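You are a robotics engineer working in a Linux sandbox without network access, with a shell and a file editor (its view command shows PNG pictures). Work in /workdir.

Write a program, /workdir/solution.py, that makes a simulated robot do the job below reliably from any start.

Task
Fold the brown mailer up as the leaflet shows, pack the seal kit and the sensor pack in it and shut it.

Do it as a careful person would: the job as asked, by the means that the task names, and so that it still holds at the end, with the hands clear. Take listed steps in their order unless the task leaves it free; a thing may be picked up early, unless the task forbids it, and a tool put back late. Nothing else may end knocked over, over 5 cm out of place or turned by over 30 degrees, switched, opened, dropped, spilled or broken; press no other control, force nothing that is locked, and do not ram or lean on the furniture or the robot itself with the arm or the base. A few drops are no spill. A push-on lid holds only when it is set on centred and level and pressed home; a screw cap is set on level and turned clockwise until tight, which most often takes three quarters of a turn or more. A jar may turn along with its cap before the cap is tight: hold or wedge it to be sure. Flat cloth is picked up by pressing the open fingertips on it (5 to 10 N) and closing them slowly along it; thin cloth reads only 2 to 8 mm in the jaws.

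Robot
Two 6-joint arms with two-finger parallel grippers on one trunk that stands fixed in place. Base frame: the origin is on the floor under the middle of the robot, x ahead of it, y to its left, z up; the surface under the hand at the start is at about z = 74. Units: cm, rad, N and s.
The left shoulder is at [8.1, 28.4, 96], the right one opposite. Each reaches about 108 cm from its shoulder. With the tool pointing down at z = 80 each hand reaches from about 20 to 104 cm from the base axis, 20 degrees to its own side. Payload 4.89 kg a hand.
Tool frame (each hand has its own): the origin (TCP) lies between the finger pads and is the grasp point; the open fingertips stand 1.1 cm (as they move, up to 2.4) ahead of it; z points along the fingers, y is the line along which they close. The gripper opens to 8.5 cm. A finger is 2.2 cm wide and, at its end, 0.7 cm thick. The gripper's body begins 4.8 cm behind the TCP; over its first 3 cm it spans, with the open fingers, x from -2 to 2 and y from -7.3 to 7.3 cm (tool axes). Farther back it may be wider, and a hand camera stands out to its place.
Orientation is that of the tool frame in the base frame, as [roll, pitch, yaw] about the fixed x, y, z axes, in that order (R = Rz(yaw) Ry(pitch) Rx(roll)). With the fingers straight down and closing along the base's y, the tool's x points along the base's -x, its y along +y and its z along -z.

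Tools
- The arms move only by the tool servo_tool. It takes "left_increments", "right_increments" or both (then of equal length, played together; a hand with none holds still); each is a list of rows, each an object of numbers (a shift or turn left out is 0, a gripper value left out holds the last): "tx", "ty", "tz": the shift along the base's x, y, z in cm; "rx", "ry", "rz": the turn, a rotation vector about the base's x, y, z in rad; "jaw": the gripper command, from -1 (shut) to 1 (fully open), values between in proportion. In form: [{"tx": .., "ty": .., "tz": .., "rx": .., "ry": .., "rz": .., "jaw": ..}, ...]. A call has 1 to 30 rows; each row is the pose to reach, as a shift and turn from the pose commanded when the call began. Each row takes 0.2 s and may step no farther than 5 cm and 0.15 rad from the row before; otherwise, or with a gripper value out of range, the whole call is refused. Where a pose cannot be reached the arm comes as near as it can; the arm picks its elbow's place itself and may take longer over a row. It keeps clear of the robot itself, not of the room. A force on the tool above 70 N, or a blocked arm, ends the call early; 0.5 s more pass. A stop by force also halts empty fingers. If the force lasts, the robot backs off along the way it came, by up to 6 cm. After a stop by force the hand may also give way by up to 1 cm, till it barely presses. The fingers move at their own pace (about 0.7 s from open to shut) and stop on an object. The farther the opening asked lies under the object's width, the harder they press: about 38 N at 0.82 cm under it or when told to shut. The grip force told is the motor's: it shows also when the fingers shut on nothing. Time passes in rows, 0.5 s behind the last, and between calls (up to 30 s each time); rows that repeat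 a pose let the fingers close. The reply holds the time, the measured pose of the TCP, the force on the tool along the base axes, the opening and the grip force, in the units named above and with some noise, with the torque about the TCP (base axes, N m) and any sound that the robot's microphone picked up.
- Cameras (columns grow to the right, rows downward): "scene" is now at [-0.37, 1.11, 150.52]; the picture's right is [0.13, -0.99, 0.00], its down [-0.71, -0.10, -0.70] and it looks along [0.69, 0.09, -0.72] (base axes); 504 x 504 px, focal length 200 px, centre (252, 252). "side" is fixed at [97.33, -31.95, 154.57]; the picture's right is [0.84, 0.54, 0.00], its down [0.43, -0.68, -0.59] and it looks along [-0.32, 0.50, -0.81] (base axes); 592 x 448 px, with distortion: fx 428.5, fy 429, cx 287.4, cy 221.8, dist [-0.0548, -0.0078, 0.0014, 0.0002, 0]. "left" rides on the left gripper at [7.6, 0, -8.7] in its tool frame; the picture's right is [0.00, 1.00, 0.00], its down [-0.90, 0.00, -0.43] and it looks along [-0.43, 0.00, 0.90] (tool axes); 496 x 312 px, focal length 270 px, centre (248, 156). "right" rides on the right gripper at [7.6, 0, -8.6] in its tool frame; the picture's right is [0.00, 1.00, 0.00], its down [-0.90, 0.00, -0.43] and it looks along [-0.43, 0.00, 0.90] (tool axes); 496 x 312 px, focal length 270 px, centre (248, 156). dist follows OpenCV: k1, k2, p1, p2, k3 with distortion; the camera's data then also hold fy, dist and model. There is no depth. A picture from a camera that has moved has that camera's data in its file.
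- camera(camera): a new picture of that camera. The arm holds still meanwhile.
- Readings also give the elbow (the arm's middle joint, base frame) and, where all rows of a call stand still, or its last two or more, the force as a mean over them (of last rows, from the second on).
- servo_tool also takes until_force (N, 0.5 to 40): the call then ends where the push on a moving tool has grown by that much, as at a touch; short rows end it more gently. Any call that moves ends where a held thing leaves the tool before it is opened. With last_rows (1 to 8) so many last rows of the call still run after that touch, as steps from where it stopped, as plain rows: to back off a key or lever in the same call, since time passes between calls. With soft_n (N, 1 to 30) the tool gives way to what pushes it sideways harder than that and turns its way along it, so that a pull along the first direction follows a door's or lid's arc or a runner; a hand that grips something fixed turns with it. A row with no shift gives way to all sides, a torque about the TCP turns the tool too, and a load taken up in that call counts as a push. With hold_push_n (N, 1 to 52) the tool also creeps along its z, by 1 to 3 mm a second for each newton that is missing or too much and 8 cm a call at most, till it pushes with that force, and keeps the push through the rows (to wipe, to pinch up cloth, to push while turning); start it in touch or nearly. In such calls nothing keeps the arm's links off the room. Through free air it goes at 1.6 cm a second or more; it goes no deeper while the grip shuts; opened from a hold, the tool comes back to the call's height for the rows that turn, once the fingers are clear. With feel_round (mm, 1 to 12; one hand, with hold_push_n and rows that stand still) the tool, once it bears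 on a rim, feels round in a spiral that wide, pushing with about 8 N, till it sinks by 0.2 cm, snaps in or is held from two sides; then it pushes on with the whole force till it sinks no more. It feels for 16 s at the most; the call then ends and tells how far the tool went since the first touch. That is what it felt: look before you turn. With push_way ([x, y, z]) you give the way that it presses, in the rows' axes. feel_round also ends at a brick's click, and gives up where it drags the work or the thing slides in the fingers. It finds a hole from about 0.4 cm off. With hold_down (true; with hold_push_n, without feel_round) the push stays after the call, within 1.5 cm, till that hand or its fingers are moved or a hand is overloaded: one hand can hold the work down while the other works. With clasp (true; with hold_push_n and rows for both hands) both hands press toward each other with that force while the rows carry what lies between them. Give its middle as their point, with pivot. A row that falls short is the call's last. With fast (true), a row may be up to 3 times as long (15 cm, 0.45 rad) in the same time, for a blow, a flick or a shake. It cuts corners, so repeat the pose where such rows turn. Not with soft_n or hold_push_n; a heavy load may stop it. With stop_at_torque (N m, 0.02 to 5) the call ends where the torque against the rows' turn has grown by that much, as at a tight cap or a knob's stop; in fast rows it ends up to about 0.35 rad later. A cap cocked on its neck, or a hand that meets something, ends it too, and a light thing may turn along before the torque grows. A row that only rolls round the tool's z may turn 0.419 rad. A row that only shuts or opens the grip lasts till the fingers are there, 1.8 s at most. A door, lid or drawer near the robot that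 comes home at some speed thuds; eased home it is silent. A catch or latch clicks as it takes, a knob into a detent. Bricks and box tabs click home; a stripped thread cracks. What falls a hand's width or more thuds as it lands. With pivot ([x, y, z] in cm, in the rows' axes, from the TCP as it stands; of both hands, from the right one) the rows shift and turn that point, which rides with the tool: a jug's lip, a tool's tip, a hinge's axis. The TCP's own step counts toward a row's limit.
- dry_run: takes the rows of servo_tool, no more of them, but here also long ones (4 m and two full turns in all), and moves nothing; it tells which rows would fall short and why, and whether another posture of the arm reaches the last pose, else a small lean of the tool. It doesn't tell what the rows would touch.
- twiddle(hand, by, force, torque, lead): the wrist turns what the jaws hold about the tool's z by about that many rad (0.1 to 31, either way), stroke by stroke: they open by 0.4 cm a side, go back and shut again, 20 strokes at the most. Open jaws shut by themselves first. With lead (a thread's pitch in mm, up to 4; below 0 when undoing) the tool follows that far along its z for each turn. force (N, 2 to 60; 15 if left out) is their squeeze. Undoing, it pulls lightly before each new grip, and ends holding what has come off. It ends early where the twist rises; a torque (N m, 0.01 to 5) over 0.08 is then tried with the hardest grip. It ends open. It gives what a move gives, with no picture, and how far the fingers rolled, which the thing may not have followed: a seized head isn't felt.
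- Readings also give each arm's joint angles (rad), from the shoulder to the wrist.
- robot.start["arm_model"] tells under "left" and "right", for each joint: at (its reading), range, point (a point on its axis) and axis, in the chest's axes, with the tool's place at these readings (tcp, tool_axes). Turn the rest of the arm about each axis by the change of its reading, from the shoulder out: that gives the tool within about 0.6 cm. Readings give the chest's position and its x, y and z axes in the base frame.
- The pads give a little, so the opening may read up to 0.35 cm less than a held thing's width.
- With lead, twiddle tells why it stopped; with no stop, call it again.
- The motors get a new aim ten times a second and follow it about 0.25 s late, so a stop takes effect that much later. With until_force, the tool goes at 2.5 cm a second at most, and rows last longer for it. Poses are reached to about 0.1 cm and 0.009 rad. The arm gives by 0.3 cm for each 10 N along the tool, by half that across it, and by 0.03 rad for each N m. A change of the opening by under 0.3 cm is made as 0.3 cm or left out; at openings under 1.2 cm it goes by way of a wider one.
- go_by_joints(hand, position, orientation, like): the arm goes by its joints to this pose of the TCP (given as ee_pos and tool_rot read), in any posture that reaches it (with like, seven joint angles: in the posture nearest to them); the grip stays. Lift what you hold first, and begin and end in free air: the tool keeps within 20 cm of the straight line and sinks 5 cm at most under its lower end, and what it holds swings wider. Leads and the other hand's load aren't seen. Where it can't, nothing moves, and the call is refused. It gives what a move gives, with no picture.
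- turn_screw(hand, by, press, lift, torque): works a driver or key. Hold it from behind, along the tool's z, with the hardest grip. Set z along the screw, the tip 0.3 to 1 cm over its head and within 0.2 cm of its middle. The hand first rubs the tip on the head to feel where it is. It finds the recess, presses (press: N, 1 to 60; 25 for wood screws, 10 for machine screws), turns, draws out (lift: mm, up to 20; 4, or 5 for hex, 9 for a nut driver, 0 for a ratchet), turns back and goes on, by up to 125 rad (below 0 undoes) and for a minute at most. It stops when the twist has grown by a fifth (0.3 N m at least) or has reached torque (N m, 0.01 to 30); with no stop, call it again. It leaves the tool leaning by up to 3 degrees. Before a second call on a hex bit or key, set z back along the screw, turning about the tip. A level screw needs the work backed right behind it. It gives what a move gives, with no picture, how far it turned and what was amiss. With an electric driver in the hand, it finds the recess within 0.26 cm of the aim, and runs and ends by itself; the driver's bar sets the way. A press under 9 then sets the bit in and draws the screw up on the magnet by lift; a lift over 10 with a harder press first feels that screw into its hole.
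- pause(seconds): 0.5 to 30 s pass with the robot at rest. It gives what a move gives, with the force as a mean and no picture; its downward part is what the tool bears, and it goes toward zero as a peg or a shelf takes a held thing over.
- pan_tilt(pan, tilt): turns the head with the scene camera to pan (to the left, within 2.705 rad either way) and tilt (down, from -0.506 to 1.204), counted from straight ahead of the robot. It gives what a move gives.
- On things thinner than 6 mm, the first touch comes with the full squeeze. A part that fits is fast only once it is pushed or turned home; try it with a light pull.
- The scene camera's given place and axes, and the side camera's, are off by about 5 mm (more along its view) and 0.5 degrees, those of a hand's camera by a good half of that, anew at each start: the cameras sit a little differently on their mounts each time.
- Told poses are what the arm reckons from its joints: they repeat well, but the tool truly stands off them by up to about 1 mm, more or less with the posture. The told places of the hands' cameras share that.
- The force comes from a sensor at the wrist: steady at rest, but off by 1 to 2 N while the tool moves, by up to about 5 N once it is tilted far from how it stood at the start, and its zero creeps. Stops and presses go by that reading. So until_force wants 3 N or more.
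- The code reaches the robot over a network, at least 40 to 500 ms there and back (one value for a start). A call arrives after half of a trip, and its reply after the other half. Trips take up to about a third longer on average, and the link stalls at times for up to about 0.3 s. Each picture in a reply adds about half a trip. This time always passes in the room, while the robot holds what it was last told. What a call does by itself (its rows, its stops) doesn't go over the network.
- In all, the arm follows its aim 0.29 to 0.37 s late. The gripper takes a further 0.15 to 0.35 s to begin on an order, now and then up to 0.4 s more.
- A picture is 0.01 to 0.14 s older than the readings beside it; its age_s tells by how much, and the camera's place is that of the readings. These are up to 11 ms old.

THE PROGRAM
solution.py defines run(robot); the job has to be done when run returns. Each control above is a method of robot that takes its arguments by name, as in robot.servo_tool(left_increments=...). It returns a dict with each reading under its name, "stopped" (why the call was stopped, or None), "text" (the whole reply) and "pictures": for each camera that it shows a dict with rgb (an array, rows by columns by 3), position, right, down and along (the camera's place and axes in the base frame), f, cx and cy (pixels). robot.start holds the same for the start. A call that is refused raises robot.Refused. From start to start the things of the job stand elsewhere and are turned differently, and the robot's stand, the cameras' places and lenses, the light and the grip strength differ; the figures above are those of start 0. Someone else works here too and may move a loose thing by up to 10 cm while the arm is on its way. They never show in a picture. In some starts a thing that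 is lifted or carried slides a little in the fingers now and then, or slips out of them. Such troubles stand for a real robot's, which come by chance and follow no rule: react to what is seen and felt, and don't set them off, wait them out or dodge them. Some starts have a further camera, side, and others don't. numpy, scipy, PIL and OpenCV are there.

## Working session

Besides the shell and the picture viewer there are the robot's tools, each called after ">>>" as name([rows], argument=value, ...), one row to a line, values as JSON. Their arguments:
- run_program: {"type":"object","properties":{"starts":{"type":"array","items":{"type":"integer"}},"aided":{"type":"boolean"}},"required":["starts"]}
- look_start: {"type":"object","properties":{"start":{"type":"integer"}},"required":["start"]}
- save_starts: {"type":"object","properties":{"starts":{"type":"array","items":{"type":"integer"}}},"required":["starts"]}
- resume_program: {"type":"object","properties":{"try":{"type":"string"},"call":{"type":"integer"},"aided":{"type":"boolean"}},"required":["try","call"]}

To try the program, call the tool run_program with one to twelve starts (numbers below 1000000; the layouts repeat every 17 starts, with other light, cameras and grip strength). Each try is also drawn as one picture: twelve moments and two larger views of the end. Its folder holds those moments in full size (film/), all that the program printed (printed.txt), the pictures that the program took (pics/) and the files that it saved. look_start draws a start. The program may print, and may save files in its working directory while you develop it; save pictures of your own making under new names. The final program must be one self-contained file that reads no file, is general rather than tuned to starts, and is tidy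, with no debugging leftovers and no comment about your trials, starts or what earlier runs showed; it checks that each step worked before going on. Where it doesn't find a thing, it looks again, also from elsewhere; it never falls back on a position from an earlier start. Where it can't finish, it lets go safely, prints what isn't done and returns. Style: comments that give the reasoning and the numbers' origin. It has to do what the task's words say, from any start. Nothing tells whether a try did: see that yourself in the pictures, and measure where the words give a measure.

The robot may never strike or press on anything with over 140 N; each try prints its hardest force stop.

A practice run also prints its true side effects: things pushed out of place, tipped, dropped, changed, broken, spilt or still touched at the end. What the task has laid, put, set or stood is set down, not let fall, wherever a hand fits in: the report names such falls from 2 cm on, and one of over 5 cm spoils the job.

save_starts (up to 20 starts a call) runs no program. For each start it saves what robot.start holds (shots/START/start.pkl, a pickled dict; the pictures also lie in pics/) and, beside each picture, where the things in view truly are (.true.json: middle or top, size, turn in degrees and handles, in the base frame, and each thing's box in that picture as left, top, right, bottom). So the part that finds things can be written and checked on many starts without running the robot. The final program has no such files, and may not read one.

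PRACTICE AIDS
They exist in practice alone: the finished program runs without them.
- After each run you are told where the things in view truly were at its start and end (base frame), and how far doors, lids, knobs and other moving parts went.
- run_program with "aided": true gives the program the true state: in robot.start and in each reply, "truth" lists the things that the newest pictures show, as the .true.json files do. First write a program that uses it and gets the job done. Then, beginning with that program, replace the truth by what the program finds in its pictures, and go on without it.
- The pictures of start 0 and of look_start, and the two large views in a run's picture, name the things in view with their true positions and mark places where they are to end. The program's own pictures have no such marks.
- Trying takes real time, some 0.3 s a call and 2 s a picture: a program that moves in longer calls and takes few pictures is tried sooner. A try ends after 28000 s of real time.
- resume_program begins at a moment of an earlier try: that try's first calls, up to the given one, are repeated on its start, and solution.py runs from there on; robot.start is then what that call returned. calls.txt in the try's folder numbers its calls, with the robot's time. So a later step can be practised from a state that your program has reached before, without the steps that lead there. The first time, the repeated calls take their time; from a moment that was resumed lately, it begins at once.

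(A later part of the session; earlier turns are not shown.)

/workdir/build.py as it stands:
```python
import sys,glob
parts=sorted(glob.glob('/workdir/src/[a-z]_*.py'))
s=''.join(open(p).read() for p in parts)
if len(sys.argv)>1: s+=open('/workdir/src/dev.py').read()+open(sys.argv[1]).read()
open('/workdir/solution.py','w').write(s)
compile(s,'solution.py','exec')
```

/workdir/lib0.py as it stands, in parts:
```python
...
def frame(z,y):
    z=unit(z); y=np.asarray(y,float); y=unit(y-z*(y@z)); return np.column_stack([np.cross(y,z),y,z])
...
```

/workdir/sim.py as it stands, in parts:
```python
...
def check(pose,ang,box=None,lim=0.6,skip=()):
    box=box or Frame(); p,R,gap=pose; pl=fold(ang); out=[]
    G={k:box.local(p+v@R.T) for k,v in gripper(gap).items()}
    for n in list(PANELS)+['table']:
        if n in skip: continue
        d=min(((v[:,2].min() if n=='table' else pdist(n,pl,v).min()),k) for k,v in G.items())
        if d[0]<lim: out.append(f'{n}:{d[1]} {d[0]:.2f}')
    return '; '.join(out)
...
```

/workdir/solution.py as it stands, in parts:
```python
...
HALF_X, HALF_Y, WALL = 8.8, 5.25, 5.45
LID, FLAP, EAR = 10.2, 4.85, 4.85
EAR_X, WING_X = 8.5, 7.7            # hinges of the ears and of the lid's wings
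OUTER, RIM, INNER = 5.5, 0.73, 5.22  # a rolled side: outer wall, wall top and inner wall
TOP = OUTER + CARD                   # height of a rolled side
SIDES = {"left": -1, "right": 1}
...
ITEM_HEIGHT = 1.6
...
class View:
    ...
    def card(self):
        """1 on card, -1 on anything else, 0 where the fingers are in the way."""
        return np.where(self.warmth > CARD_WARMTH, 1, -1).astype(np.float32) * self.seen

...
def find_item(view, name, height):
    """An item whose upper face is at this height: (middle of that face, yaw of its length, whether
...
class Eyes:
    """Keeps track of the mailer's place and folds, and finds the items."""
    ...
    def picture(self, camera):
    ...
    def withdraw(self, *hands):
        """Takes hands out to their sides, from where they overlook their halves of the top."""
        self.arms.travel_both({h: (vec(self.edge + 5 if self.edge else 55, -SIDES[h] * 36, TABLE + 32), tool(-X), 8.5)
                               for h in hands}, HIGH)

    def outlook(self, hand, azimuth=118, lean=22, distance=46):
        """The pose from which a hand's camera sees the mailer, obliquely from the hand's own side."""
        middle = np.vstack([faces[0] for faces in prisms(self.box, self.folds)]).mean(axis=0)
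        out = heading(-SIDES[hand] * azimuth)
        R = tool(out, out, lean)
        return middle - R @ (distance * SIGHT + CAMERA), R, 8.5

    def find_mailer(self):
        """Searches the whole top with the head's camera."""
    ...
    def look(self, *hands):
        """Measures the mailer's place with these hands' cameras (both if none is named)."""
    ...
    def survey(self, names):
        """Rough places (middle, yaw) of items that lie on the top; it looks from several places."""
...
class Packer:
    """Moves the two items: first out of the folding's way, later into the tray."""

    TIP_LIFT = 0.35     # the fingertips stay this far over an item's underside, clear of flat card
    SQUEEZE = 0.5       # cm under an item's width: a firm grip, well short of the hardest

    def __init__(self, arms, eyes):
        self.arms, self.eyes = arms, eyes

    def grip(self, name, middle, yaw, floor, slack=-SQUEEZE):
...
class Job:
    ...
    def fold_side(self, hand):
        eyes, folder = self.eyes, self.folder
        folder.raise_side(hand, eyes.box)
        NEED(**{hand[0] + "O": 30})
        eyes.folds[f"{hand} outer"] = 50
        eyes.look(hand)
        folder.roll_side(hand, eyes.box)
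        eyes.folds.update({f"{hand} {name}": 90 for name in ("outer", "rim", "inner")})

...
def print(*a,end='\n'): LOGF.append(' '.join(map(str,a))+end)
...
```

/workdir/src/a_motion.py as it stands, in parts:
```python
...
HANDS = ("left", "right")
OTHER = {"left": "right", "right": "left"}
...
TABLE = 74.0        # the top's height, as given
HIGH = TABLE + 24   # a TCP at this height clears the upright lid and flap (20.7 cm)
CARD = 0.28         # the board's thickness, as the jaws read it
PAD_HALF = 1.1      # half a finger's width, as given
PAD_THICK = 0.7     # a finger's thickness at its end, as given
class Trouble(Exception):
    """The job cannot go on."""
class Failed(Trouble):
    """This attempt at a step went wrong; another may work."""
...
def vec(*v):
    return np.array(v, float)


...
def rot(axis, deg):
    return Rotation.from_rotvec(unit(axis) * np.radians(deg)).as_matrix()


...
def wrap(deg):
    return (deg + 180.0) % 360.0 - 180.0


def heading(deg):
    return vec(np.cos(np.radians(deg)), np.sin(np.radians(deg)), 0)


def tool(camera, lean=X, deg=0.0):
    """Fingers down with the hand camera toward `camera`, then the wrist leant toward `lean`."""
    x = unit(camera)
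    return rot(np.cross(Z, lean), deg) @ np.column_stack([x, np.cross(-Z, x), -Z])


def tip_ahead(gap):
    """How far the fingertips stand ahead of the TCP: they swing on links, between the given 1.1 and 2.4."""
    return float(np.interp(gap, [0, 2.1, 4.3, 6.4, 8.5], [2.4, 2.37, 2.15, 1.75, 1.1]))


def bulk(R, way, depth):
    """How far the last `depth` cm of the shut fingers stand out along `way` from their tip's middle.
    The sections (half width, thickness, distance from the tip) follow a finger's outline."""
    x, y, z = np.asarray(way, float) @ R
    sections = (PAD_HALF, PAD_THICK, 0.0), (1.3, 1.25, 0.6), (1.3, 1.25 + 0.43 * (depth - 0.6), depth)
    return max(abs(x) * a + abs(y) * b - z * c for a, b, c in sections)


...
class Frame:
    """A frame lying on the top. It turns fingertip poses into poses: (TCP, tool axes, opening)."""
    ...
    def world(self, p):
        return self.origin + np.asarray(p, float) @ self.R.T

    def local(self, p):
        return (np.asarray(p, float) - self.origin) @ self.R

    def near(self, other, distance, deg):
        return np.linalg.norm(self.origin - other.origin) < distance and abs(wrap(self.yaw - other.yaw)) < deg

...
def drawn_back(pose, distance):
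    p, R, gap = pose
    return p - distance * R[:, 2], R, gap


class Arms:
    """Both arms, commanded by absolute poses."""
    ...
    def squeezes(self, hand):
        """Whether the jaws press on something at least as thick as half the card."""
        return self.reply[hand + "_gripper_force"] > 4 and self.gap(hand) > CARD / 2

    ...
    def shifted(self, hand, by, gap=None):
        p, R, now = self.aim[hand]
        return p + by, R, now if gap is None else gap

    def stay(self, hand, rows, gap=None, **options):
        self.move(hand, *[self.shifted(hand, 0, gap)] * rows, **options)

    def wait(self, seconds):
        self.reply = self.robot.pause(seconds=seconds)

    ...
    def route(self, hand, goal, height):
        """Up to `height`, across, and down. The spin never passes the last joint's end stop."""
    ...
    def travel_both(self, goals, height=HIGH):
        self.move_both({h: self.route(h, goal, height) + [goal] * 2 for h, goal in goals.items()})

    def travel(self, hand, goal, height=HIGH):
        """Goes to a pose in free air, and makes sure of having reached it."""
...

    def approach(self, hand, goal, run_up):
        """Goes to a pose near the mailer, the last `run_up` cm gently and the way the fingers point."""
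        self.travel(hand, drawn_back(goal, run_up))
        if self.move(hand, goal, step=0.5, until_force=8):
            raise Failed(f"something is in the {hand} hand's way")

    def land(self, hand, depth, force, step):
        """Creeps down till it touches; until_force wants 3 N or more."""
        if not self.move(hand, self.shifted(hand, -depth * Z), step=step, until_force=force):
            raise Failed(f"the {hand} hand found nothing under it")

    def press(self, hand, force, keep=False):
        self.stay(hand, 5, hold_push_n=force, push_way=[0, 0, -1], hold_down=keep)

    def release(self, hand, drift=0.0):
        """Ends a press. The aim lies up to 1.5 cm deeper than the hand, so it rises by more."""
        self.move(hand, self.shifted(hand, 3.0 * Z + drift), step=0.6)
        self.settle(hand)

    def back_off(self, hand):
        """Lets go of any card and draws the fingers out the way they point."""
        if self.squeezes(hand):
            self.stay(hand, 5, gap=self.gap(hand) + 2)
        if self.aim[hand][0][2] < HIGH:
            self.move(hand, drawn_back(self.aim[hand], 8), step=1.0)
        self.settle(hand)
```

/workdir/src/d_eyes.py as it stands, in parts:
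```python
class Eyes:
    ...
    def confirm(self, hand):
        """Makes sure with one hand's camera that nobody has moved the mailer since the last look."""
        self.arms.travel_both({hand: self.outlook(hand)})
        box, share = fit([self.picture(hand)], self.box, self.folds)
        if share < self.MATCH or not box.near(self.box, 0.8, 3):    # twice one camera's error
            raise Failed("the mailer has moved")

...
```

```bash
cd /workdir && python3 - <<'E'
p='/workdir/src/a_motion.py'; s=open(p).read()
s=s.replace('''    def approach(self, hand, goal, run_up):''','''    def approach(self, hand, goal, run_up, height=HIGH):''').replace("self.travel(hand, drawn_back(goal, run_up))","self.travel(hand, drawn_back(goal, run_up), height)")
open(p,'w').write(s)
E
cat > src/e_fold.py <<'E'


# ---------------------------------------------------------------- folding

class Folder:
    """The hands' work on the card. Places are in the mailer's frame, as it was last seen.

    A crease let go at once springs back to half its deepest fold; held there for 15 to 20 s, it
    keeps about two thirds less 9 degrees. So a right angle takes a fold to about 150 and a wait.
    """

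    def __init__(self, arms, eyes):
        self.arms, self.eyes = arms, eyes
        self.pinning = None                         # the hand that holds the card down
        self.tabs = dict.fromkeys(SIDES, 0)         # how many tabs of each side have clicked home

    @property
    def box(self):
        return self.eyes.box

    def move_by(self, hand, shift, step=1.5):
        self.arms.move(hand, self.arms.shifted(hand, self.box.R @ shift), step=step)

    # Holding and moving the mailer

    def set_on(self, hand, p, R, gap, at=(0.0, 0.0), height=HIGH):
        """Sets the fingertips lightly on the card at p, and checks that it still lies as it did."""
        low = abs(R[2, 0]) * (PAD_HALF - abs(at[0])) + abs(R[2, 1]) * (gap / 2 + PAD_THICK)
        self.arms.approach(hand, self.box.pose(p + (low + 1.0) * Z, R, gap, at), 7.0, height)
        self.arms.land(hand, 2.0, 4.0, 0.15)
        self.eyes.confirm(OTHER[hand])

    def pin(self, hand, force):
        self.pinning = hand
        self.arms.press(hand, force, keep=True)

    def unpin(self):
        self.arms.release(self.pinning, self.box.R @ (-0.3 * Y))    # away from the upright lid
        self.pinning = None

    def pin_base(self, hand):
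        """The wrist leans away from the other hand. 40 N make the top's friction twice that hand's push."""
        self.set_on(hand, vec(0, 1.0, CARD), tool(Y, Y, 30), 6.0)
        self.pin(hand, 40)

    def pin_near_side(self, hand):
        """Here the hand is clear of the lid, which swings over the base with the back wall."""
        self.set_on(hand, vec(-14.9, -1.0, CARD), tool(-X, -X, 35), 5.0)
        self.pin(hand, 40)

    def pin_inside(self, hand):
        """Shut fingers, a little forward: their knuckles (5.9 cm each way) then just clear the lid."""
        out = SIDES[hand] * X
        self.set_on(hand, 3.0 * out + vec(0, -1.1, CARD), tool(out, out, 21), 0.0, height=TABLE + 12)
        self.pin(hand, 35)

    def pin_rim(self, hand):
        """A rolled side takes the press once the tray is full; the wrist leans clear of the wing."""
        out = SIDES[hand] * X
        self.set_on(hand, (HALF_X + CARD / 2) * out + vec(0, -0.8, TOP), tool(out, out, 27), 4.0, (-0.45, 0), TABLE + 14)
        self.pin(hand, 30)

    def drag(self, goal):
        """Slides the flat blank toward `goal` under two fingertips that press on its middle."""
        arms, box, middle = self.arms, self.box, vec(0, 3.5, CARD)
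        hand = "left" if box.world(middle)[1] > 0 else "right"
        # The card follows three quarters of the hand's turn. The wrist's range is spent evenly.
        turn = float(np.clip(1.3 * wrap(goal.yaw - box.yaw), -170, 170))
        self.set_on(hand, middle, box.R.T @ tool(-heading(-turn / 2)), 8.3, height=TABLE + 14)
        arms.press(hand, 10)
        p, R, gap = arms.aim[hand]
        p = p + goal.world(middle) - box.world(middle)
        # Two fingertips cannot twist the card on the spot: its friction on the top acts at twice
        # their radius. While it slides, that friction hardly resists a slow turn, so it is
        # turned while it goes round small circles.
        loops = int(np.ceil(abs(turn) / 22)) if abs(turn) > 1 else 0
        circles = [(p + 2.5 * (heading(360 * loops * f) - X), rot(Z, turn * f) @ R, gap)
                   for f in np.arange(1, 12 * loops + 1) / max(12 * loops, 1)]
        arms.move(hand, (p, R, gap), *circles, step=1.5, hold_push_n=10, push_way=[0, 0, -1])
        arms.release(hand)

    def carry(self, goal):
        """Slides the box to `goal`, held by its raised front wall beside the notch."""
        arms, box, hand = self.arms, self.box, "left"

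        def grip(frame, gap, lift=0.0):
            return frame.pose(vec(-3.0, -HALF_Y, 2.9 + lift), tool(-X, -X, 28), gap)
        self.eyes.withdraw("right")
        arms.approach(hand, grip(box, 3.0), 6.0)
        arms.stay(hand, 6, gap=0.0)
        if not arms.squeezes(hand):
            raise Failed("the front wall is not in the jaws")
        turn = wrap(goal.yaw - box.yaw)
        frames = [Frame(*(box.origin + f * (goal.origin - box.origin))[:2], box.yaw + f * turn)
                  for f in np.linspace(0, 1, int(abs(turn) // 6) + 2)]
        arms.move(hand, *[grip(frame, 0.0, 0.2) for frame in frames], grip(goal, 0.0), step=1.5)
        self.eyes.box = goal
        arms.stay(hand, 5, gap=3.0)
        arms.move(hand, drawn_back(arms.aim[hand], 7.0), step=1.5)

    # Raising flat panels

    def get_under(self, hand, edge, out, push):
        """Gets both fingertips, 4.3 cm apart, under the free edge of a flat panel.

        No finger is thin enough to slip under the card. So the first presses against the edge with
        `push` and lifts it by friction, while the second stays low and goes in under it.
        """
        arms, box, gap, lift = self.arms, self.box, 4.3, 1.0
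        along, span = np.cross(Z, out), gap + 2 * PAD_THICK
        first, second = (-PAD_HALF, -span / 2), (-PAD_HALF, span / 2)     # the fingertips' leading corners
        roll = np.degrees(np.arcsin((lift - 0.2) / span))
        skew = np.degrees(np.arctan(0.35 / span))     # keeps the idle finger 3.5 mm off the edge

        def pose(corner, ahead, z, lean, skew, roll):
            R = rot(Z, skew) @ rot(along, lean) @ rot(out, roll) @ tool(out)
            return box.pose(edge - corner[1] * along - ahead * out + z * Z, R, gap, corner)
        arms.approach(hand, pose(first, -0.8, 0.6, 0, skew, 0), 3.0)
        arms.land(hand, 1.2, 3.0, 0.1)
        z = box.local(arms.tip(hand, first))[2]       # the top's height as this arm reckons it
        arms.move(hand, *[pose(first, -0.6, z, 0, skew, 0)] * 3)
        free, ahead = arms.force(hand), 0.0
        for _ in range(8):
            arms.move(hand, *[pose(first, ahead, z, 0, skew, 0)] * 4, step=0.15)
            missing = push - (arms.force(hand) - free) @ (box.R @ out)
            if missing < 1.5:
                break
            ahead += min(missing / 25, 0.2)           # arm and pad give by about 1 cm to 25 N
        ahead += 0.1
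        arms.move(hand, pose(first, ahead, z + lift, 0, skew, roll), step=0.12, turn=0.04)
        arms.move(hand, pose(first, ahead, z + lift, 0, 0, roll), pose(second, ahead, z + 0.1, 0, -skew, roll), turn=0.03)
        # Leaning back turns the fingers into a ramp; they rise so that their heels miss the top.
        arms.move(hand, *[pose(second, ahead + more, z + 0.15 + 2 * PAD_HALF * np.sin(np.radians(lean)), lean, k * skew, r * roll)
                          for more, lean, k, r in ((0.3, 15, -1, 0.5), (0.7, 30, -0.5, 0), (1.1, 42, 0, 0))], turn=0.06)

    def sweep(self, hand, hinge, out, radius, degs, leans, step):
        """Moves the fingers' leading corners with the outer face of a panel through these angles.
        `leans` is the table (panel's angles, wrist's leans) that keeps the gripper off the card."""
        poses = []
        for deg in degs:
            up = rot(np.cross(out, Z), deg) @ out
            face = hinge + CARD / 2 * (Z + np.cross(np.cross(Z, out), up)) + radius * up
            poses.append(self.box.pose(face, tool(out, out, np.interp(deg, *leans)), 4.3, (-PAD_HALF, 0)))
        self.arms.move(hand, *poses, step=step)

    def raise_front(self, hand):
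        sweep = partial(self.sweep, hand, -HALF_Y * Y, -Y, 4.4, leans=([50, 140], [42, 25]))
        self.get_under(hand, -(HALF_Y + WALL) * Y, -Y, 10)      # a short panel takes a firm push
        sweep(range(25, 131, 7), step=0.6)
        sweep((137, 143, 149), step=0.2)                        # slowly: the ears meet the flat sides
        self.arms.wait(20)
        sweep(range(140, 59, -10), step=0.8)

    def raise_back(self, hand):
        """The back wall is first raised by the flap, the only free edge, then folded close to its crease."""
        sweep = partial(self.sweep, hand, HALF_Y * Y, Y, leans=([60, 130], [47, 15]))
        reach = WALL + LID + FLAP
        self.get_under(hand, (HALF_Y + reach) * Y, Y, 6)
        sweep(reach - 1.8, range(10, 126, 5), step=1.8)
        self.arms.wait(5)
        sweep(reach - 1.8, range(115, 39, -5), step=2.0)
        sweep(12, [25], step=1.5)                               # the wall now stands at about 65
        sweep(4.4, range(40, 131, 5), step=1.0)
        sweep(4.3, (137, 143, 149), step=0.2)
        self.arms.wait(20)
        sweep(4.3, range(140, 74, -10), step=0.8)
        self.move_by(hand, 8 * Y, 4.0)

    def raise_side(self, hand):
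        """Stands a whole side up against the ears; it springs back to about 50 degrees."""
        out, reach = SIDES[hand] * X, OUTER + RIM + INNER
        sweep = partial(self.sweep, hand, HALF_X * out, out, reach - 1.8, leans=([0], [42]))
        self.get_under(hand, (HALF_X + reach + 0.3) * out, out, 5)     # by the tabs, which stand out 3 mm
        sweep(range(15, 101, 5), step=0.8)
        self.arms.wait(5)
        sweep(range(90, 34, -8), step=1.2)
        self.move_by(hand, 4 * out, 4.0)

    # Ears and wings: shut fingers push them round their upright creases

    def swing(self, hand, pose, degs, height):
        """Folds through `degs`, waits, and comes back. pose(deg, off) is `off` cm off the panel."""
        self.arms.approach(hand, pose(degs[0] - 5, 0.6), 6.0, height)
        self.arms.move(hand, *[pose(deg, 0.0) for deg in degs], step=0.8)
        self.arms.wait(15)
        self.arms.move(hand, *[pose(deg, 0.3) for deg in range(degs[-1] - 15, 64, -10)], step=0.8)

    def beside(self, tip, normal, R, off):
        """The pose with the shut fingers' flank on a panel's face, their tip beside the point `tip`."""
        return self.box.pose(tip + (bulk(R, -normal, 2.7) + CARD / 2 + off) * normal, R)

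    def ear_pose(self, s, e, deg, off):
        """For side s, and e = -1 in front or 1 at the back. There the wrist leans out from under the wing."""
        turn = rot(Z, -s * e * deg)
        R = tool(-Y, s * X, np.interp(deg, [60, 100, 150], [55 if e > 0 else 25, 20, 12]))
        R = rot(Z, s * e * np.interp(deg, [90, 150], [0, 20])) @ R
        if e > 0:
            R = rot(X, np.interp(deg, [30, 80, 150], [0, 14, 18])) @ R
        return self.beside(vec(s * EAR_X, e * HALF_Y, 2.4) + turn @ (3.15 * s * X), turn @ (e * Y), R, off)

    def fold_ears(self, hand):
        s = SIDES[hand]
        for e in (-1, 1):
            self.swing(hand, partial(self.ear_pose, s, e), [*range(-10, 130, 10), *range(130, 161, 5)], TABLE + 12)
            self.move_by(hand, vec(4 * s, -0.5 * e, 5))

    def fold_last_ears(self, hand):
        """Folding the ears opens the front and back by some 7 degrees. The rolled sides have to pass
        between them and over the ears, so both are pushed upright again, the back by its wing."""
        self.fold_ears(hand)
        arms, box, s = self.arms, self.box, SIDES[hand]
        R = tool(-Y, s * X, 25)
        before, upright = (box.pose(vec(6 * s, -HALF_Y - off, 4.4), R) for off in (3.0, 1.15))
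        arms.travel(hand, before, TABLE + 12)
        arms.move(hand, upright, step=0.4)
        arms.wait(3)
        arms.move(hand, before, step=0.6)

        def behind(x, off):
            return box.pose(vec(s * x, HALF_Y + off, 11.5), tool(-Y, s * X, 60))
        arms.travel(hand, behind(16, 5.0), TABLE + 13)
        arms.move(hand, behind(9.5, 5.0), step=1.5)
        arms.move(hand, behind(9.5, 0.3), step=0.6)
        arms.wait(3)
        arms.move(hand, behind(9.5, 3.5), step=0.6)
        arms.move(hand, behind(17, 3.5), step=1.5)

    def wing_pose(self, s, deg, off):
        """The wrist turns from pointing at the wing to leaning forward, off the lid."""
        turn = rot(Z, -s * deg)
        R = tool(-Y, s * X, np.interp(deg, [45, 90, 155], [55, 42, 18]))
        R = rot(X, np.interp(deg, [60, 155], [0, 26])) @ rot(Z, s * np.interp(deg, [90, 155], [0, 10])) @ R
        return self.beside(vec(s * WING_X, HALF_Y, 9.2) + turn @ (3.2 * s * X), turn @ Y, R, off)

    def fold_wing(self, hand):
        """A wing is left a little past square, so that it enters the tray inside the rolled side."""
        s = SIDES[hand]
        self.swing(hand, partial(self.wing_pose, s), [*range(-5, 135, 10), *range(135, 166, 5)], TABLE + 16)
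        self.move_by(hand, vec(4 * s, 0, 2))

    # Rolling a side in

    def roll_side(self, hand):
        """The inner finger folds the raised side over the ears and down into the tray, the jaws
        squeeze it round them, and a press on the rim sets its two tabs in the base's slots."""
        arms, box, s = self.arms, self.box, SIDES[hand]

        def pose(x, z, gap, lean):
            """The inner finger's pad at x, its tip at height z, the wrist leaning outward."""
            R = tool(-Y, s * X, lean)
            return box.pose(vec(s * x, -0.5, z), R, gap, (0, -np.sign(R[0, 1]) * s * gap / 2))

        def astride(z, lean=0):
            return box.pose(vec(s * (HALF_X - RIM / 2), -0.5, z), tool(-Y, s * X, lean))
        if sum(self.eyes.folds.get(f"{hand} {panel}", 0) for panel in ("rim", "inner")) < 25:
            # The fingertip goes round the rim at 3 cm: nearer to a crease it would catch in it.
            arms.travel(hand, pose(20, 6.5, 5.5, 20), TABLE + 16)
            arms.move(hand, pose(16, 7.0, 5.5, 20), pose(10.5, 8.2, 5.5, 15), step=0.8)
            arms.move(hand, *[pose(8.9 + 3.2 * np.cos(a), 5.7 + 3.0 * np.sin(a), 5.5, 10)
                              for a in np.radians(range(90, 181, 15))], step=0.6)
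            arms.move(hand, pose(5.6, 4.9, 5.0, 8), step=0.3)
        else:
            # Creased before, it is too limp to draw the outer wall along: the outer finger pushes that.
            arms.travel(hand, pose(18, 7.5, 5.5, 35), TABLE + 16)
            arms.move(hand, pose(11.5, 7.5, 5.5, 35), pose(5.0, 6.7, 5.5, 35), pose(5.2, 4.9, 4.6, 15), step=0.4)
        arms.wait(8)
        arms.move(hand, pose(5.2, 3.2, 4.0, 0), step=0.3)
        # The tabs scrape the base, which lifts the inner wall. The pad would lock it by friction,
        # so the inner finger rises with it while the outer one stays against the outer wall.
        clicks = arms.clicks
        for gap, z, lean in ((3.4, 2.2, 0), (2.9, 1.75, 0), (2.5, 1.6, 0), (2.1, 1.75, 2), (1.7, 1.9, 4), (1.3, 2.05, 4)):
            arms.move(hand, *[pose(HALF_X + 0.3 - gap, z, gap, lean)] * 3, step=0.2)
        for _ in range(4):
            arms.move(hand, *[astride(2.0)] * 5)
            closed = arms.gap(hand) < RIM + CARD + 0.1      # the thickness of a rolled side
            if closed:
                break
            arms.move(hand, *[astride(2.2, 6)] * 5)         # rocking eases a jam
        arms.stay(hand, 5, gap=3.0)
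        self.move_by(hand, 8 * Z, 1.0)
        if not closed:
            raise Failed("the inner wall has jammed")
        arms.stay(hand, 5, gap=0.0)
        arms.move(hand, astride(TOP + 1.2), step=1.0)
        arms.land(hand, 2.0, 4.0, 0.15)
        for force in (15, 30, 45):                          # push fits take up to 45 N
            arms.press(hand, force)
            if self.tabs[hand] + arms.clicks - clicks >= 2:
                break
        self.tabs[hand] += arms.clicks - clicks
        seated = abs(box.local(arms.tip(hand))[2] - TOP) < 0.2
        arms.release(hand)
        if self.tabs[hand] < 2 and not seated:
            raise Failed("the tabs have not gone home")

    # The lid

    @staticmethod
    def lid_line(lid, flap):
        """The flap's crease, and the ways along the lid and along the flap, at these angles."""
        up, on = rot(X, lid) @ Z, rot(X, lid + flap) @ Z
        return vec(0, HALF_Y, WALL + CARD / 2) + LID * up, up, on

    def crease_flap(self, hand):
        """The flap is gripped and turned, for a push would bend the lid's crease instead. The lid
        gives way backward meanwhile. Let go, the flap stays at about 45 degrees."""
        arms, out = self.arms, SIDES[hand] * X

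        def grip(lid, flap, gap=0.0):
            crease, _, on = self.lid_line(lid, flap)
            return self.box.pose(crease + out + 1.6 * on, rot(X, lid + flap) @ tool(out), gap)
        folds = self.eyes.folds
        lid, flap = folds.get("lid", 0) + folds["back"] - 90, folds.get("flap", 0)
        arms.approach(hand, grip(lid, flap, 7.0), 5.0)
        arms.stay(hand, 6, gap=0.0)
        if not arms.squeezes(hand):
            raise Failed("the flap is not in the jaws")
        arms.move(hand, *[grip(lid + f * (-18 - lid), flap + f * (100 - flap)) for f in np.linspace(0, 1, 21)])
        arms.wait(2)
        arms.move(hand, *[grip(-0.18 * deg, deg) for deg in range(95, 49, -5)])
        arms.stay(hand, 5, gap=4.0)
        arms.move(hand, drawn_back(arms.aim[hand], 6.0), step=1.5)

    def shut_lid(self, hand):
        """One fingertip bends the flap past square and leads it in behind the front wall; the other
        then closes the lid, which the friction of flap and wings keeps shut."""
        arms, box, gap = self.arms, self.box, 4.0
        upright = tool(SIDES[hand] * X)
        front, rear = ((0, k * np.sign(upright[1, 1]) * gap / 2) for k in (-1, 1))      # the fingertips

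        def tuck(lid, flap, off=0.0):
            """The front fingertip on the flap and, once that is bent enough, the rear one on the lid."""
            crease, up, on = self.lid_line(lid, flap)
            tip = crease + 3.2 * on + (CARD / 2 + off) * np.cross(on, X)
            depth = CARD / 2 - (tip - crease) @ np.cross(up, X)
            lean = max(lid - np.degrees(np.arccos(min(depth / gap, 1.0))), -5.0)
            return box.pose(tip, rot(X, lean) @ upright, gap, front)
        arms.travel(hand, tuck(-8, 42, 1.5))
        # The flap's end reaches the front wall's height at a lid angle of 60; at 113 it is 1 cm inside.
        path = np.array([(-8, 45), (8, 70), (22, 95), (34, 111), (50, 113), (60, 113), (67, 111)])
        arms.move(hand, *[tuck(*(a + f * (b - a))) for a, b in zip(path, path[1:]) for f in np.linspace(0, 1, 6)], step=0.6)
        # The wrist straightens, which lifts the front finger off the flap before it meets the wall.
        p, R, _ = arms.aim[hand]
        behind = np.linalg.norm(box.local(p + R @ vec(*rear, tip_ahead(gap))) - self.lid_line(67, 0)[0])
        lean = np.degrees(np.arccos(-R[2, 2]))
        for lid, share in ((69, 0.9), (72, 0.7), (75, 0.45), (79, 0.2), (83, 0.0), (86, 0.0)):
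            crease, up, _ = self.lid_line(lid, 0)
            tip = crease - behind * up + CARD / 2 * np.cross(up, X)
            arms.move(hand, box.pose(tip, rot(X, share * lean) @ upright, gap, rear), step=0.3)
        arms.move(hand, arms.shifted(hand, -1.1 * Z), step=0.1, until_force=12)
        arms.wait(20)       # the lid's crease loses much of its spring meanwhile
        self.move_by(hand, 5 * Z, 0.5)
E
cat > src/f_pack.py <<'E'


# ---------------------------------------------------------------- packing

class Packer:
    """Moves the two items: first out of the folding's way, later into the tray."""

    TIP_LIFT = 0.45     # the fingertips stay this far over an item's underside, clear of flat card
    SQUEEZE = 0.5       # under an item's width: about 15 N, firm and gentle enough for a light carton
    LOW = 1.8           # carried this high, an item clears the top after a slide and cannot fall far

    def __init__(self, arms, eyes):
        self.arms, self.eyes = arms, eyes
        self.places = {}    # sights of the items that lie on the top
        self.inside = {}    # corners, in the mailer's frame, of those that lie well in the tray
        self.held = None    # (hand, name)

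    def grip(self, name, middle, yaw, floor, slack=-SQUEEZE):
        """The pose with the fingers across an item whose underside is `floor` above the top."""
        width, way = ITEMS[name]["size"][1], heading(yaw)
        way *= -1 if way[0] > 0 else 1      # the camera is on the robot's side
        R = tool(way, way, 8)               # the lean keeps the gripper's body off the upright lid
        return vec(*middle[:2], TABLE + floor + self.TIP_LIFT) - tip_ahead(width) * R[:, 2], R, min(width + slack, 8.5)

    def holds(self, hand, name):
        return self.arms.squeezes(hand) and abs(self.arms.gap(hand) - ITEMS[name]["size"][1]) < 0.45

    def pick(self, name):
        """Grips an item; returns the hand and the item's sight. It is looked at last from right
        above, for it may have been moved."""
        arms, eyes = self.arms, self.eyes
        last = self.places.pop(name, None) or eyes.survey(name)[name]
        hand = "left" if last.middle[1] > 0 else "right"
        for _ in range(4):
            arms.travel(hand, self.grip(name, last.middle, last.yaw, 9.0, 9.0))
            sight = find_item(eyes.picture(hand), name, TABLE + ITEM_HEIGHT)
            if not sight:
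                break
            if sight.whole and np.linalg.norm(sight.middle - last.middle) < 4.0:
                grip = partial(self.grip, name, sight.middle, sight.yaw)
                arms.move(hand, *arms.route(hand, grip(2.0, 2.6), TABLE + 7), step=2.5)
                if arms.move(hand, grip(0.0, 2.6), step=0.5, until_force=8):
                    raise Failed(f"the fingers do not get down beside the {name}")
                self.held = hand, name
                arms.move(hand, *[grip(0.0)] * 5)
                if not self.holds(hand, name):
                    raise Failed(f"the {name} is not in the jaws")
                return hand, sight
            last = sight
        raise Failed(f"the {name} is not where it was")

    def slide(self):
        """How far the held item has slid in the fingers. Its label's width tells its distance."""
        hand, name = self.held
        middle = self.arms.tip(hand) + (ITEM_HEIGHT - self.TIP_LIFT) * Z
        view = self.eyes.picture(hand)
        sight = find_item(view, name, middle[2])
        if not (self.holds(hand, name) and sight and sight.scale):
            raise Failed(f"the {name} has slipped")
        camera = view.camera()[0]
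        return camera + sight.scale * (sight.middle - camera) - middle

    def set_down(self, floor=0.0, slack=2.6):
        """Lowers what is held till it bears, at `floor` at the latest, opens by `slack` and rises."""
        arms, (hand, name) = self.arms, self.held
        if self.holds(hand, name):
            drop = arms.tip(hand)[2] - TABLE - self.TIP_LIFT - floor + 0.2
            arms.move(hand, arms.shifted(hand, -drop * Z), step=0.4, until_force=5)
        arms.stay(hand, 5, gap=ITEMS[name]["size"][1] + slack)
        self.held = None
        arms.move(hand, arms.shifted(hand, 9 * Z), step=1.5)

    def in_the_way(self):
        """The leaning hands pass within 22 cm of the top's edge, and the blank within 26 cm of y = 0."""
        return [name for name, sight in self.places.items()
                if sight.middle[0] < self.eyes.edge + 25 or abs(sight.middle[1]) < 30]

    def top_is_clear(self):
        self.places = self.eyes.survey(*ITEMS)
        return not self.in_the_way()

    def clear_top(self):
        """Parks each item that is in the way in the far corner on its side."""
        for name in self.in_the_way():
            hand, sight = self.pick(name)
            spots = (vec(min(self.eyes.edge + 28, 92), -SIDES[hand] * y, sight.middle[2]) for y in (41, 32.5, 49))
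            spot = next(p for p in spots if all(np.linalg.norm(p - other.middle) > 7.5 for other in self.places.values()))
            self.arms.move(hand, self.grip(name, sight.middle, sight.yaw, self.LOW), self.grip(name, spot, 0, self.LOW), step=2.5)
            self.set_down()
            self.places[name] = Sight(spot, 0, True, None)
            self.eyes.withdraw(hand)

    def put_in(self, name):
        """Lays an item across the tray. The knuckles let its sides come to 4.55 cm from the middle."""
        arms, box = self.arms, self.eyes.box
        hand, sight = self.pick(name)
        side = -np.sign(next(iter(self.inside.values()))[:, 0].mean()) if self.inside else SIDES[hand]
        x = side * (4.55 - ITEMS[name]["size"][1] / 2 if self.inside else 1.8)

        def over(x, y, floor, slide=0.0):
            return self.grip(name, box.world(vec(x, y, 0)) - slide, box.yaw + 90, floor)
        if abs(box.local(sight.middle)[0]) > HALF_X:
            arms.move(hand, self.grip(name, sight.middle, sight.yaw, self.LOW), over(20 * SIDES[hand], -0.5, self.LOW), step=2.5)
            if np.linalg.norm(self.slide()) > 0.6:      # it is gripped anew rather than lifted so
                raise Failed(f"the {name} has slid in the fingers")
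            self.eyes.confirm(OTHER[hand])
        # It crosses the wall with room for a slide downward or toward the lid.
        up = arms.shifted(hand, (TABLE + TOP + 2.0 + self.TIP_LIFT - arms.tip(hand)[2]) * Z)
        arms.move(hand, up, over(x, -0.5, TOP + 2.0), step=2.5)
        arms.move(hand, over(x, 0.4, TOP + 2.0, self.slide()))     # the flap will need room in front
        self.set_down(CARD, 0.5)

    def push_aside(self, name):
        """Pushes the first item, with shut fingers, toward its wall, to make room for the second."""
        arms, box, corners = self.arms, self.eyes.box, self.inside[name]
        s = np.sign(corners[:, 0].mean())
        hand = "left" if s < 0 else "right"

        def pose(flank, z):
            return box.pose(vec(s * (flank - 1.25), corners[:, 1].mean(), z), tool(-Y, -Y, 8))
        start = (s * corners[:, 0]).min() - 0.8
        arms.approach(hand, pose(start, 0.7), 7.0)
        arms.move(hand, pose(1.6, 0.7), pose(0.6, 0.8), step=0.5)
        arms.move(hand, drawn_back(arms.aim[hand], 9.0), step=2.0)

    def pack(self):
        """Does the next thing that the tray's contents call for."""
        for name in (name for name in ITEMS if name not in self.inside):
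            for first, corners in self.inside.items():
                if (np.sign(corners[:, 0].mean()) * corners[:, 0]).min() < 1.0:
                    return self.push_aside(first)
            return self.put_in(name)

    def all_packed(self):
        """Looks into the tray from above. An item counts if it leaves room for the wings and the flap."""
        eyes = self.eyes
        eyes.look()
        self.inside = {}
        for hand in HANDS:
            self.arms.travel_both({hand: eyes.outlook(hand, 150, 0, 33)})
            view = eyes.picture(hand)
            self.arms.travel_both({hand: eyes.outlook(hand)})
            for name, item in ITEMS.items():
                sight = find_item(view, name, TABLE + CARD + ITEM_HEIGHT)
                if sight and sight.whole:
                    half = item["size"] / 2 * [(1, 1), (1, -1), (-1, -1), (-1, 1)]
                    corners = eyes.box.local(sight.middle + half @ [heading(sight.yaw), heading(sight.yaw + 90)])
                    if np.abs(corners[:, 0]).max() < WING_X - 0.2 and np.abs(corners[:, 1] - 0.35).max() < HALF_Y - 0.15:
                        self.inside[name] = corners
        return len(self.inside) == len(ITEMS)
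E
cat > src/g_job.py <<'E'


# ---------------------------------------------------------------- the job

class Job:
    """The steps, each done and checked till it has worked."""

    def __init__(self, robot):
        self.arms = Arms(robot)
        self.eyes = Eyes(self.arms)
        self.folder = Folder(self.arms, self.eyes)
        self.packer = Packer(self.arms, self.eyes)
        self.place = None       # where the mailer has to be for the present step

    def free_hands(self):
        """Sets down what is held and draws both hands back, the one that pins the card last."""
        if self.packer.held:
            self.packer.set_down(slack=1.0)
        for hand in sorted(HANDS, key=lambda hand: hand == self.folder.pinning):
            self.arms.back_off(hand)
        self.folder.pinning = None

    def repeat(self, act, check, attempts=5):
        """Acts till that has gone smoothly and the check, which looks anew, has passed."""
        for _ in range(attempts):
            smooth = True
            try:
                act()
            except Failed as failure:
                print(f"An attempt failed: {failure}.")
                smooth = False
                self.free_hands()
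            if check() and smooth:
                return
        raise Trouble(f"{attempts} attempts did not do it")

    def bring_to_place(self, distance=1.6, deg=7):
        """Within these limits of the place both arms reach all their poses and miss each other."""
        eyes = self.eyes

        def move():
            if eyes.folds.get("front", 0) > 45:
                self.folder.carry(self.place)
            else:
                self.folder.drag(self.place)
                eyes.find_mailer()      # the blank follows the fingers only roughly

        def there():
            eyes.look()
            return eyes.box.near(self.place, distance, deg)
        if not eyes.box.near(self.place, distance, deg):
            self.repeat(move, there, 8)

    def get_ready(self):
        eyes, packer = self.eyes, self.packer
        eyes.find_mailer()
        if not packer.top_is_clear():
            self.repeat(packer.clear_top, packer.top_is_clear, 8)
        # The head's camera misplaces the top's edge as it does the blank, which the hands see better.
        rough = eyes.box.origin[0]
        eyes.look()
        eyes.edge += float(np.clip(eyes.box.origin[0] - rough, -2.5, 2.5))
        # Front and back point at the two hands, and the near side's pinning place lies on the top.
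        self.place = Frame(eyes.edge + 17.5, -4, 0)

        def calibrate():
            self.bring_to_place(1.0, 5)
            eyes.calibrate()

        def calibrated():
            eyes.look()
            return eyes.calibrated
        self.repeat(calibrate, calibrated)

    def turn_box(self):
        """From now on the front faces the robot, and each side a hand."""
        self.place = Frame(np.clip(68, self.eyes.edge + 8.5, self.eyes.edge + 11), -3, -90)
        self.bring_to_place(1.0, 5)

    def fold(self, hand, pin, bend, hinges):
        """`hand` bends while the other pins. `hinges` gives each angle: (as a rule, at least)."""
        eyes = self.eyes

        def act():
            self.bring_to_place()
            pin(OTHER[hand])
            bend(hand)
            eyes.folds.update({hinge: usual for hinge, (usual, _) in hinges.items()})
            self.folder.unpin()

        def folded():
            eyes.look(*hinges)
            return all(least is None or eyes.folds[hinge] >= least for hinge, (_, least) in hinges.items())
        self.repeat(act, folded)

    def pack(self):
        def act():
            self.bring_to_place()
            self.packer.pack()
        self.repeat(act, self.packer.all_packed, 12)

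    def shut_lid(self):
        folder = self.folder

        def shut(hand):
            if self.eyes.folds.get("lid", 0) > 15:      # it has sprung open again: back to the start
                folder.crease_flap(hand)
            folder.shut_lid(hand)
        self.fold("right", folder.pin_rim, shut, {"lid": (91, 85), "flap": (88, 70)})
        self.eyes.withdraw(*HANDS)

    def steps(self):
        f = self.folder

        def fold(*how):
            return partial(self.fold, *how)

        def ears(hand, walls):
            return {"front": (walls, 60), "back": (walls, 70), f"{hand} front ear": (90, 70), f"{hand} back ear": (90, 70)}
        steps = [("lay the blank ready", self.get_ready),
                 ("raise the front wall", fold("right", f.pin_base, f.raise_front, {"front": (86, 70)})),
                 ("raise the back wall", fold("left", f.pin_near_side, f.raise_back, {"back": (85, 76)})),
                 ("turn the box", self.turn_box),
                 ("fold the right ears in", fold("right", f.pin_inside, f.fold_ears, ears("right", 79))),
                 ("fold the left ears in", fold("left", f.pin_inside, f.fold_last_ears, ears("left", 85)))]
        for hand in HANDS:
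            rolled = {f"{hand} outer": (90, 80), f"{hand} rim": (85, None), f"{hand} inner": (95, None)}
            steps += [(f"raise the {hand} side", fold(hand, f.pin_inside, f.raise_side, {f"{hand} outer": (50, 30)})),
                      (f"roll the {hand} side in", fold(hand, f.pin_inside, f.roll_side, rolled))]
        steps.append(("pack the seal kit and the sensor pack", self.pack))
        steps += [(f"fold the {hand} wing", fold(hand, f.pin_rim, f.fold_wing, {f"{hand} wing": (95, 85)})) for hand in HANDS]
        return steps + [("crease the flap", fold("right", f.pin_rim, f.crease_flap, {"lid": (0, None), "flap": (44, 28)})),
                        ("shut the lid", self.shut_lid)]


def run(robot):
    job = Job(robot)
    todo = job.steps()
    try:
        while todo:
            todo[0][1]()
            todo.pop(0)
        print("Done: the mailer is folded, packed and shut.")
    except (Trouble, robot.Refused) as trouble:
        print(f"Stopped: {trouble}. Not done: {'; '.join(words for words, _ in todo)}.")
        try:
            job.free_hands()
            job.eyes.withdraw(*HANDS)
        except (Trouble, robot.Refused) as trouble:
            print(f"The hands could not be cleared: {trouble}.")
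E
python3 build.py && wc -l solution.py && awk 'length>125' solution.py | wc -l
```

```text
1351 solution.py
4
```

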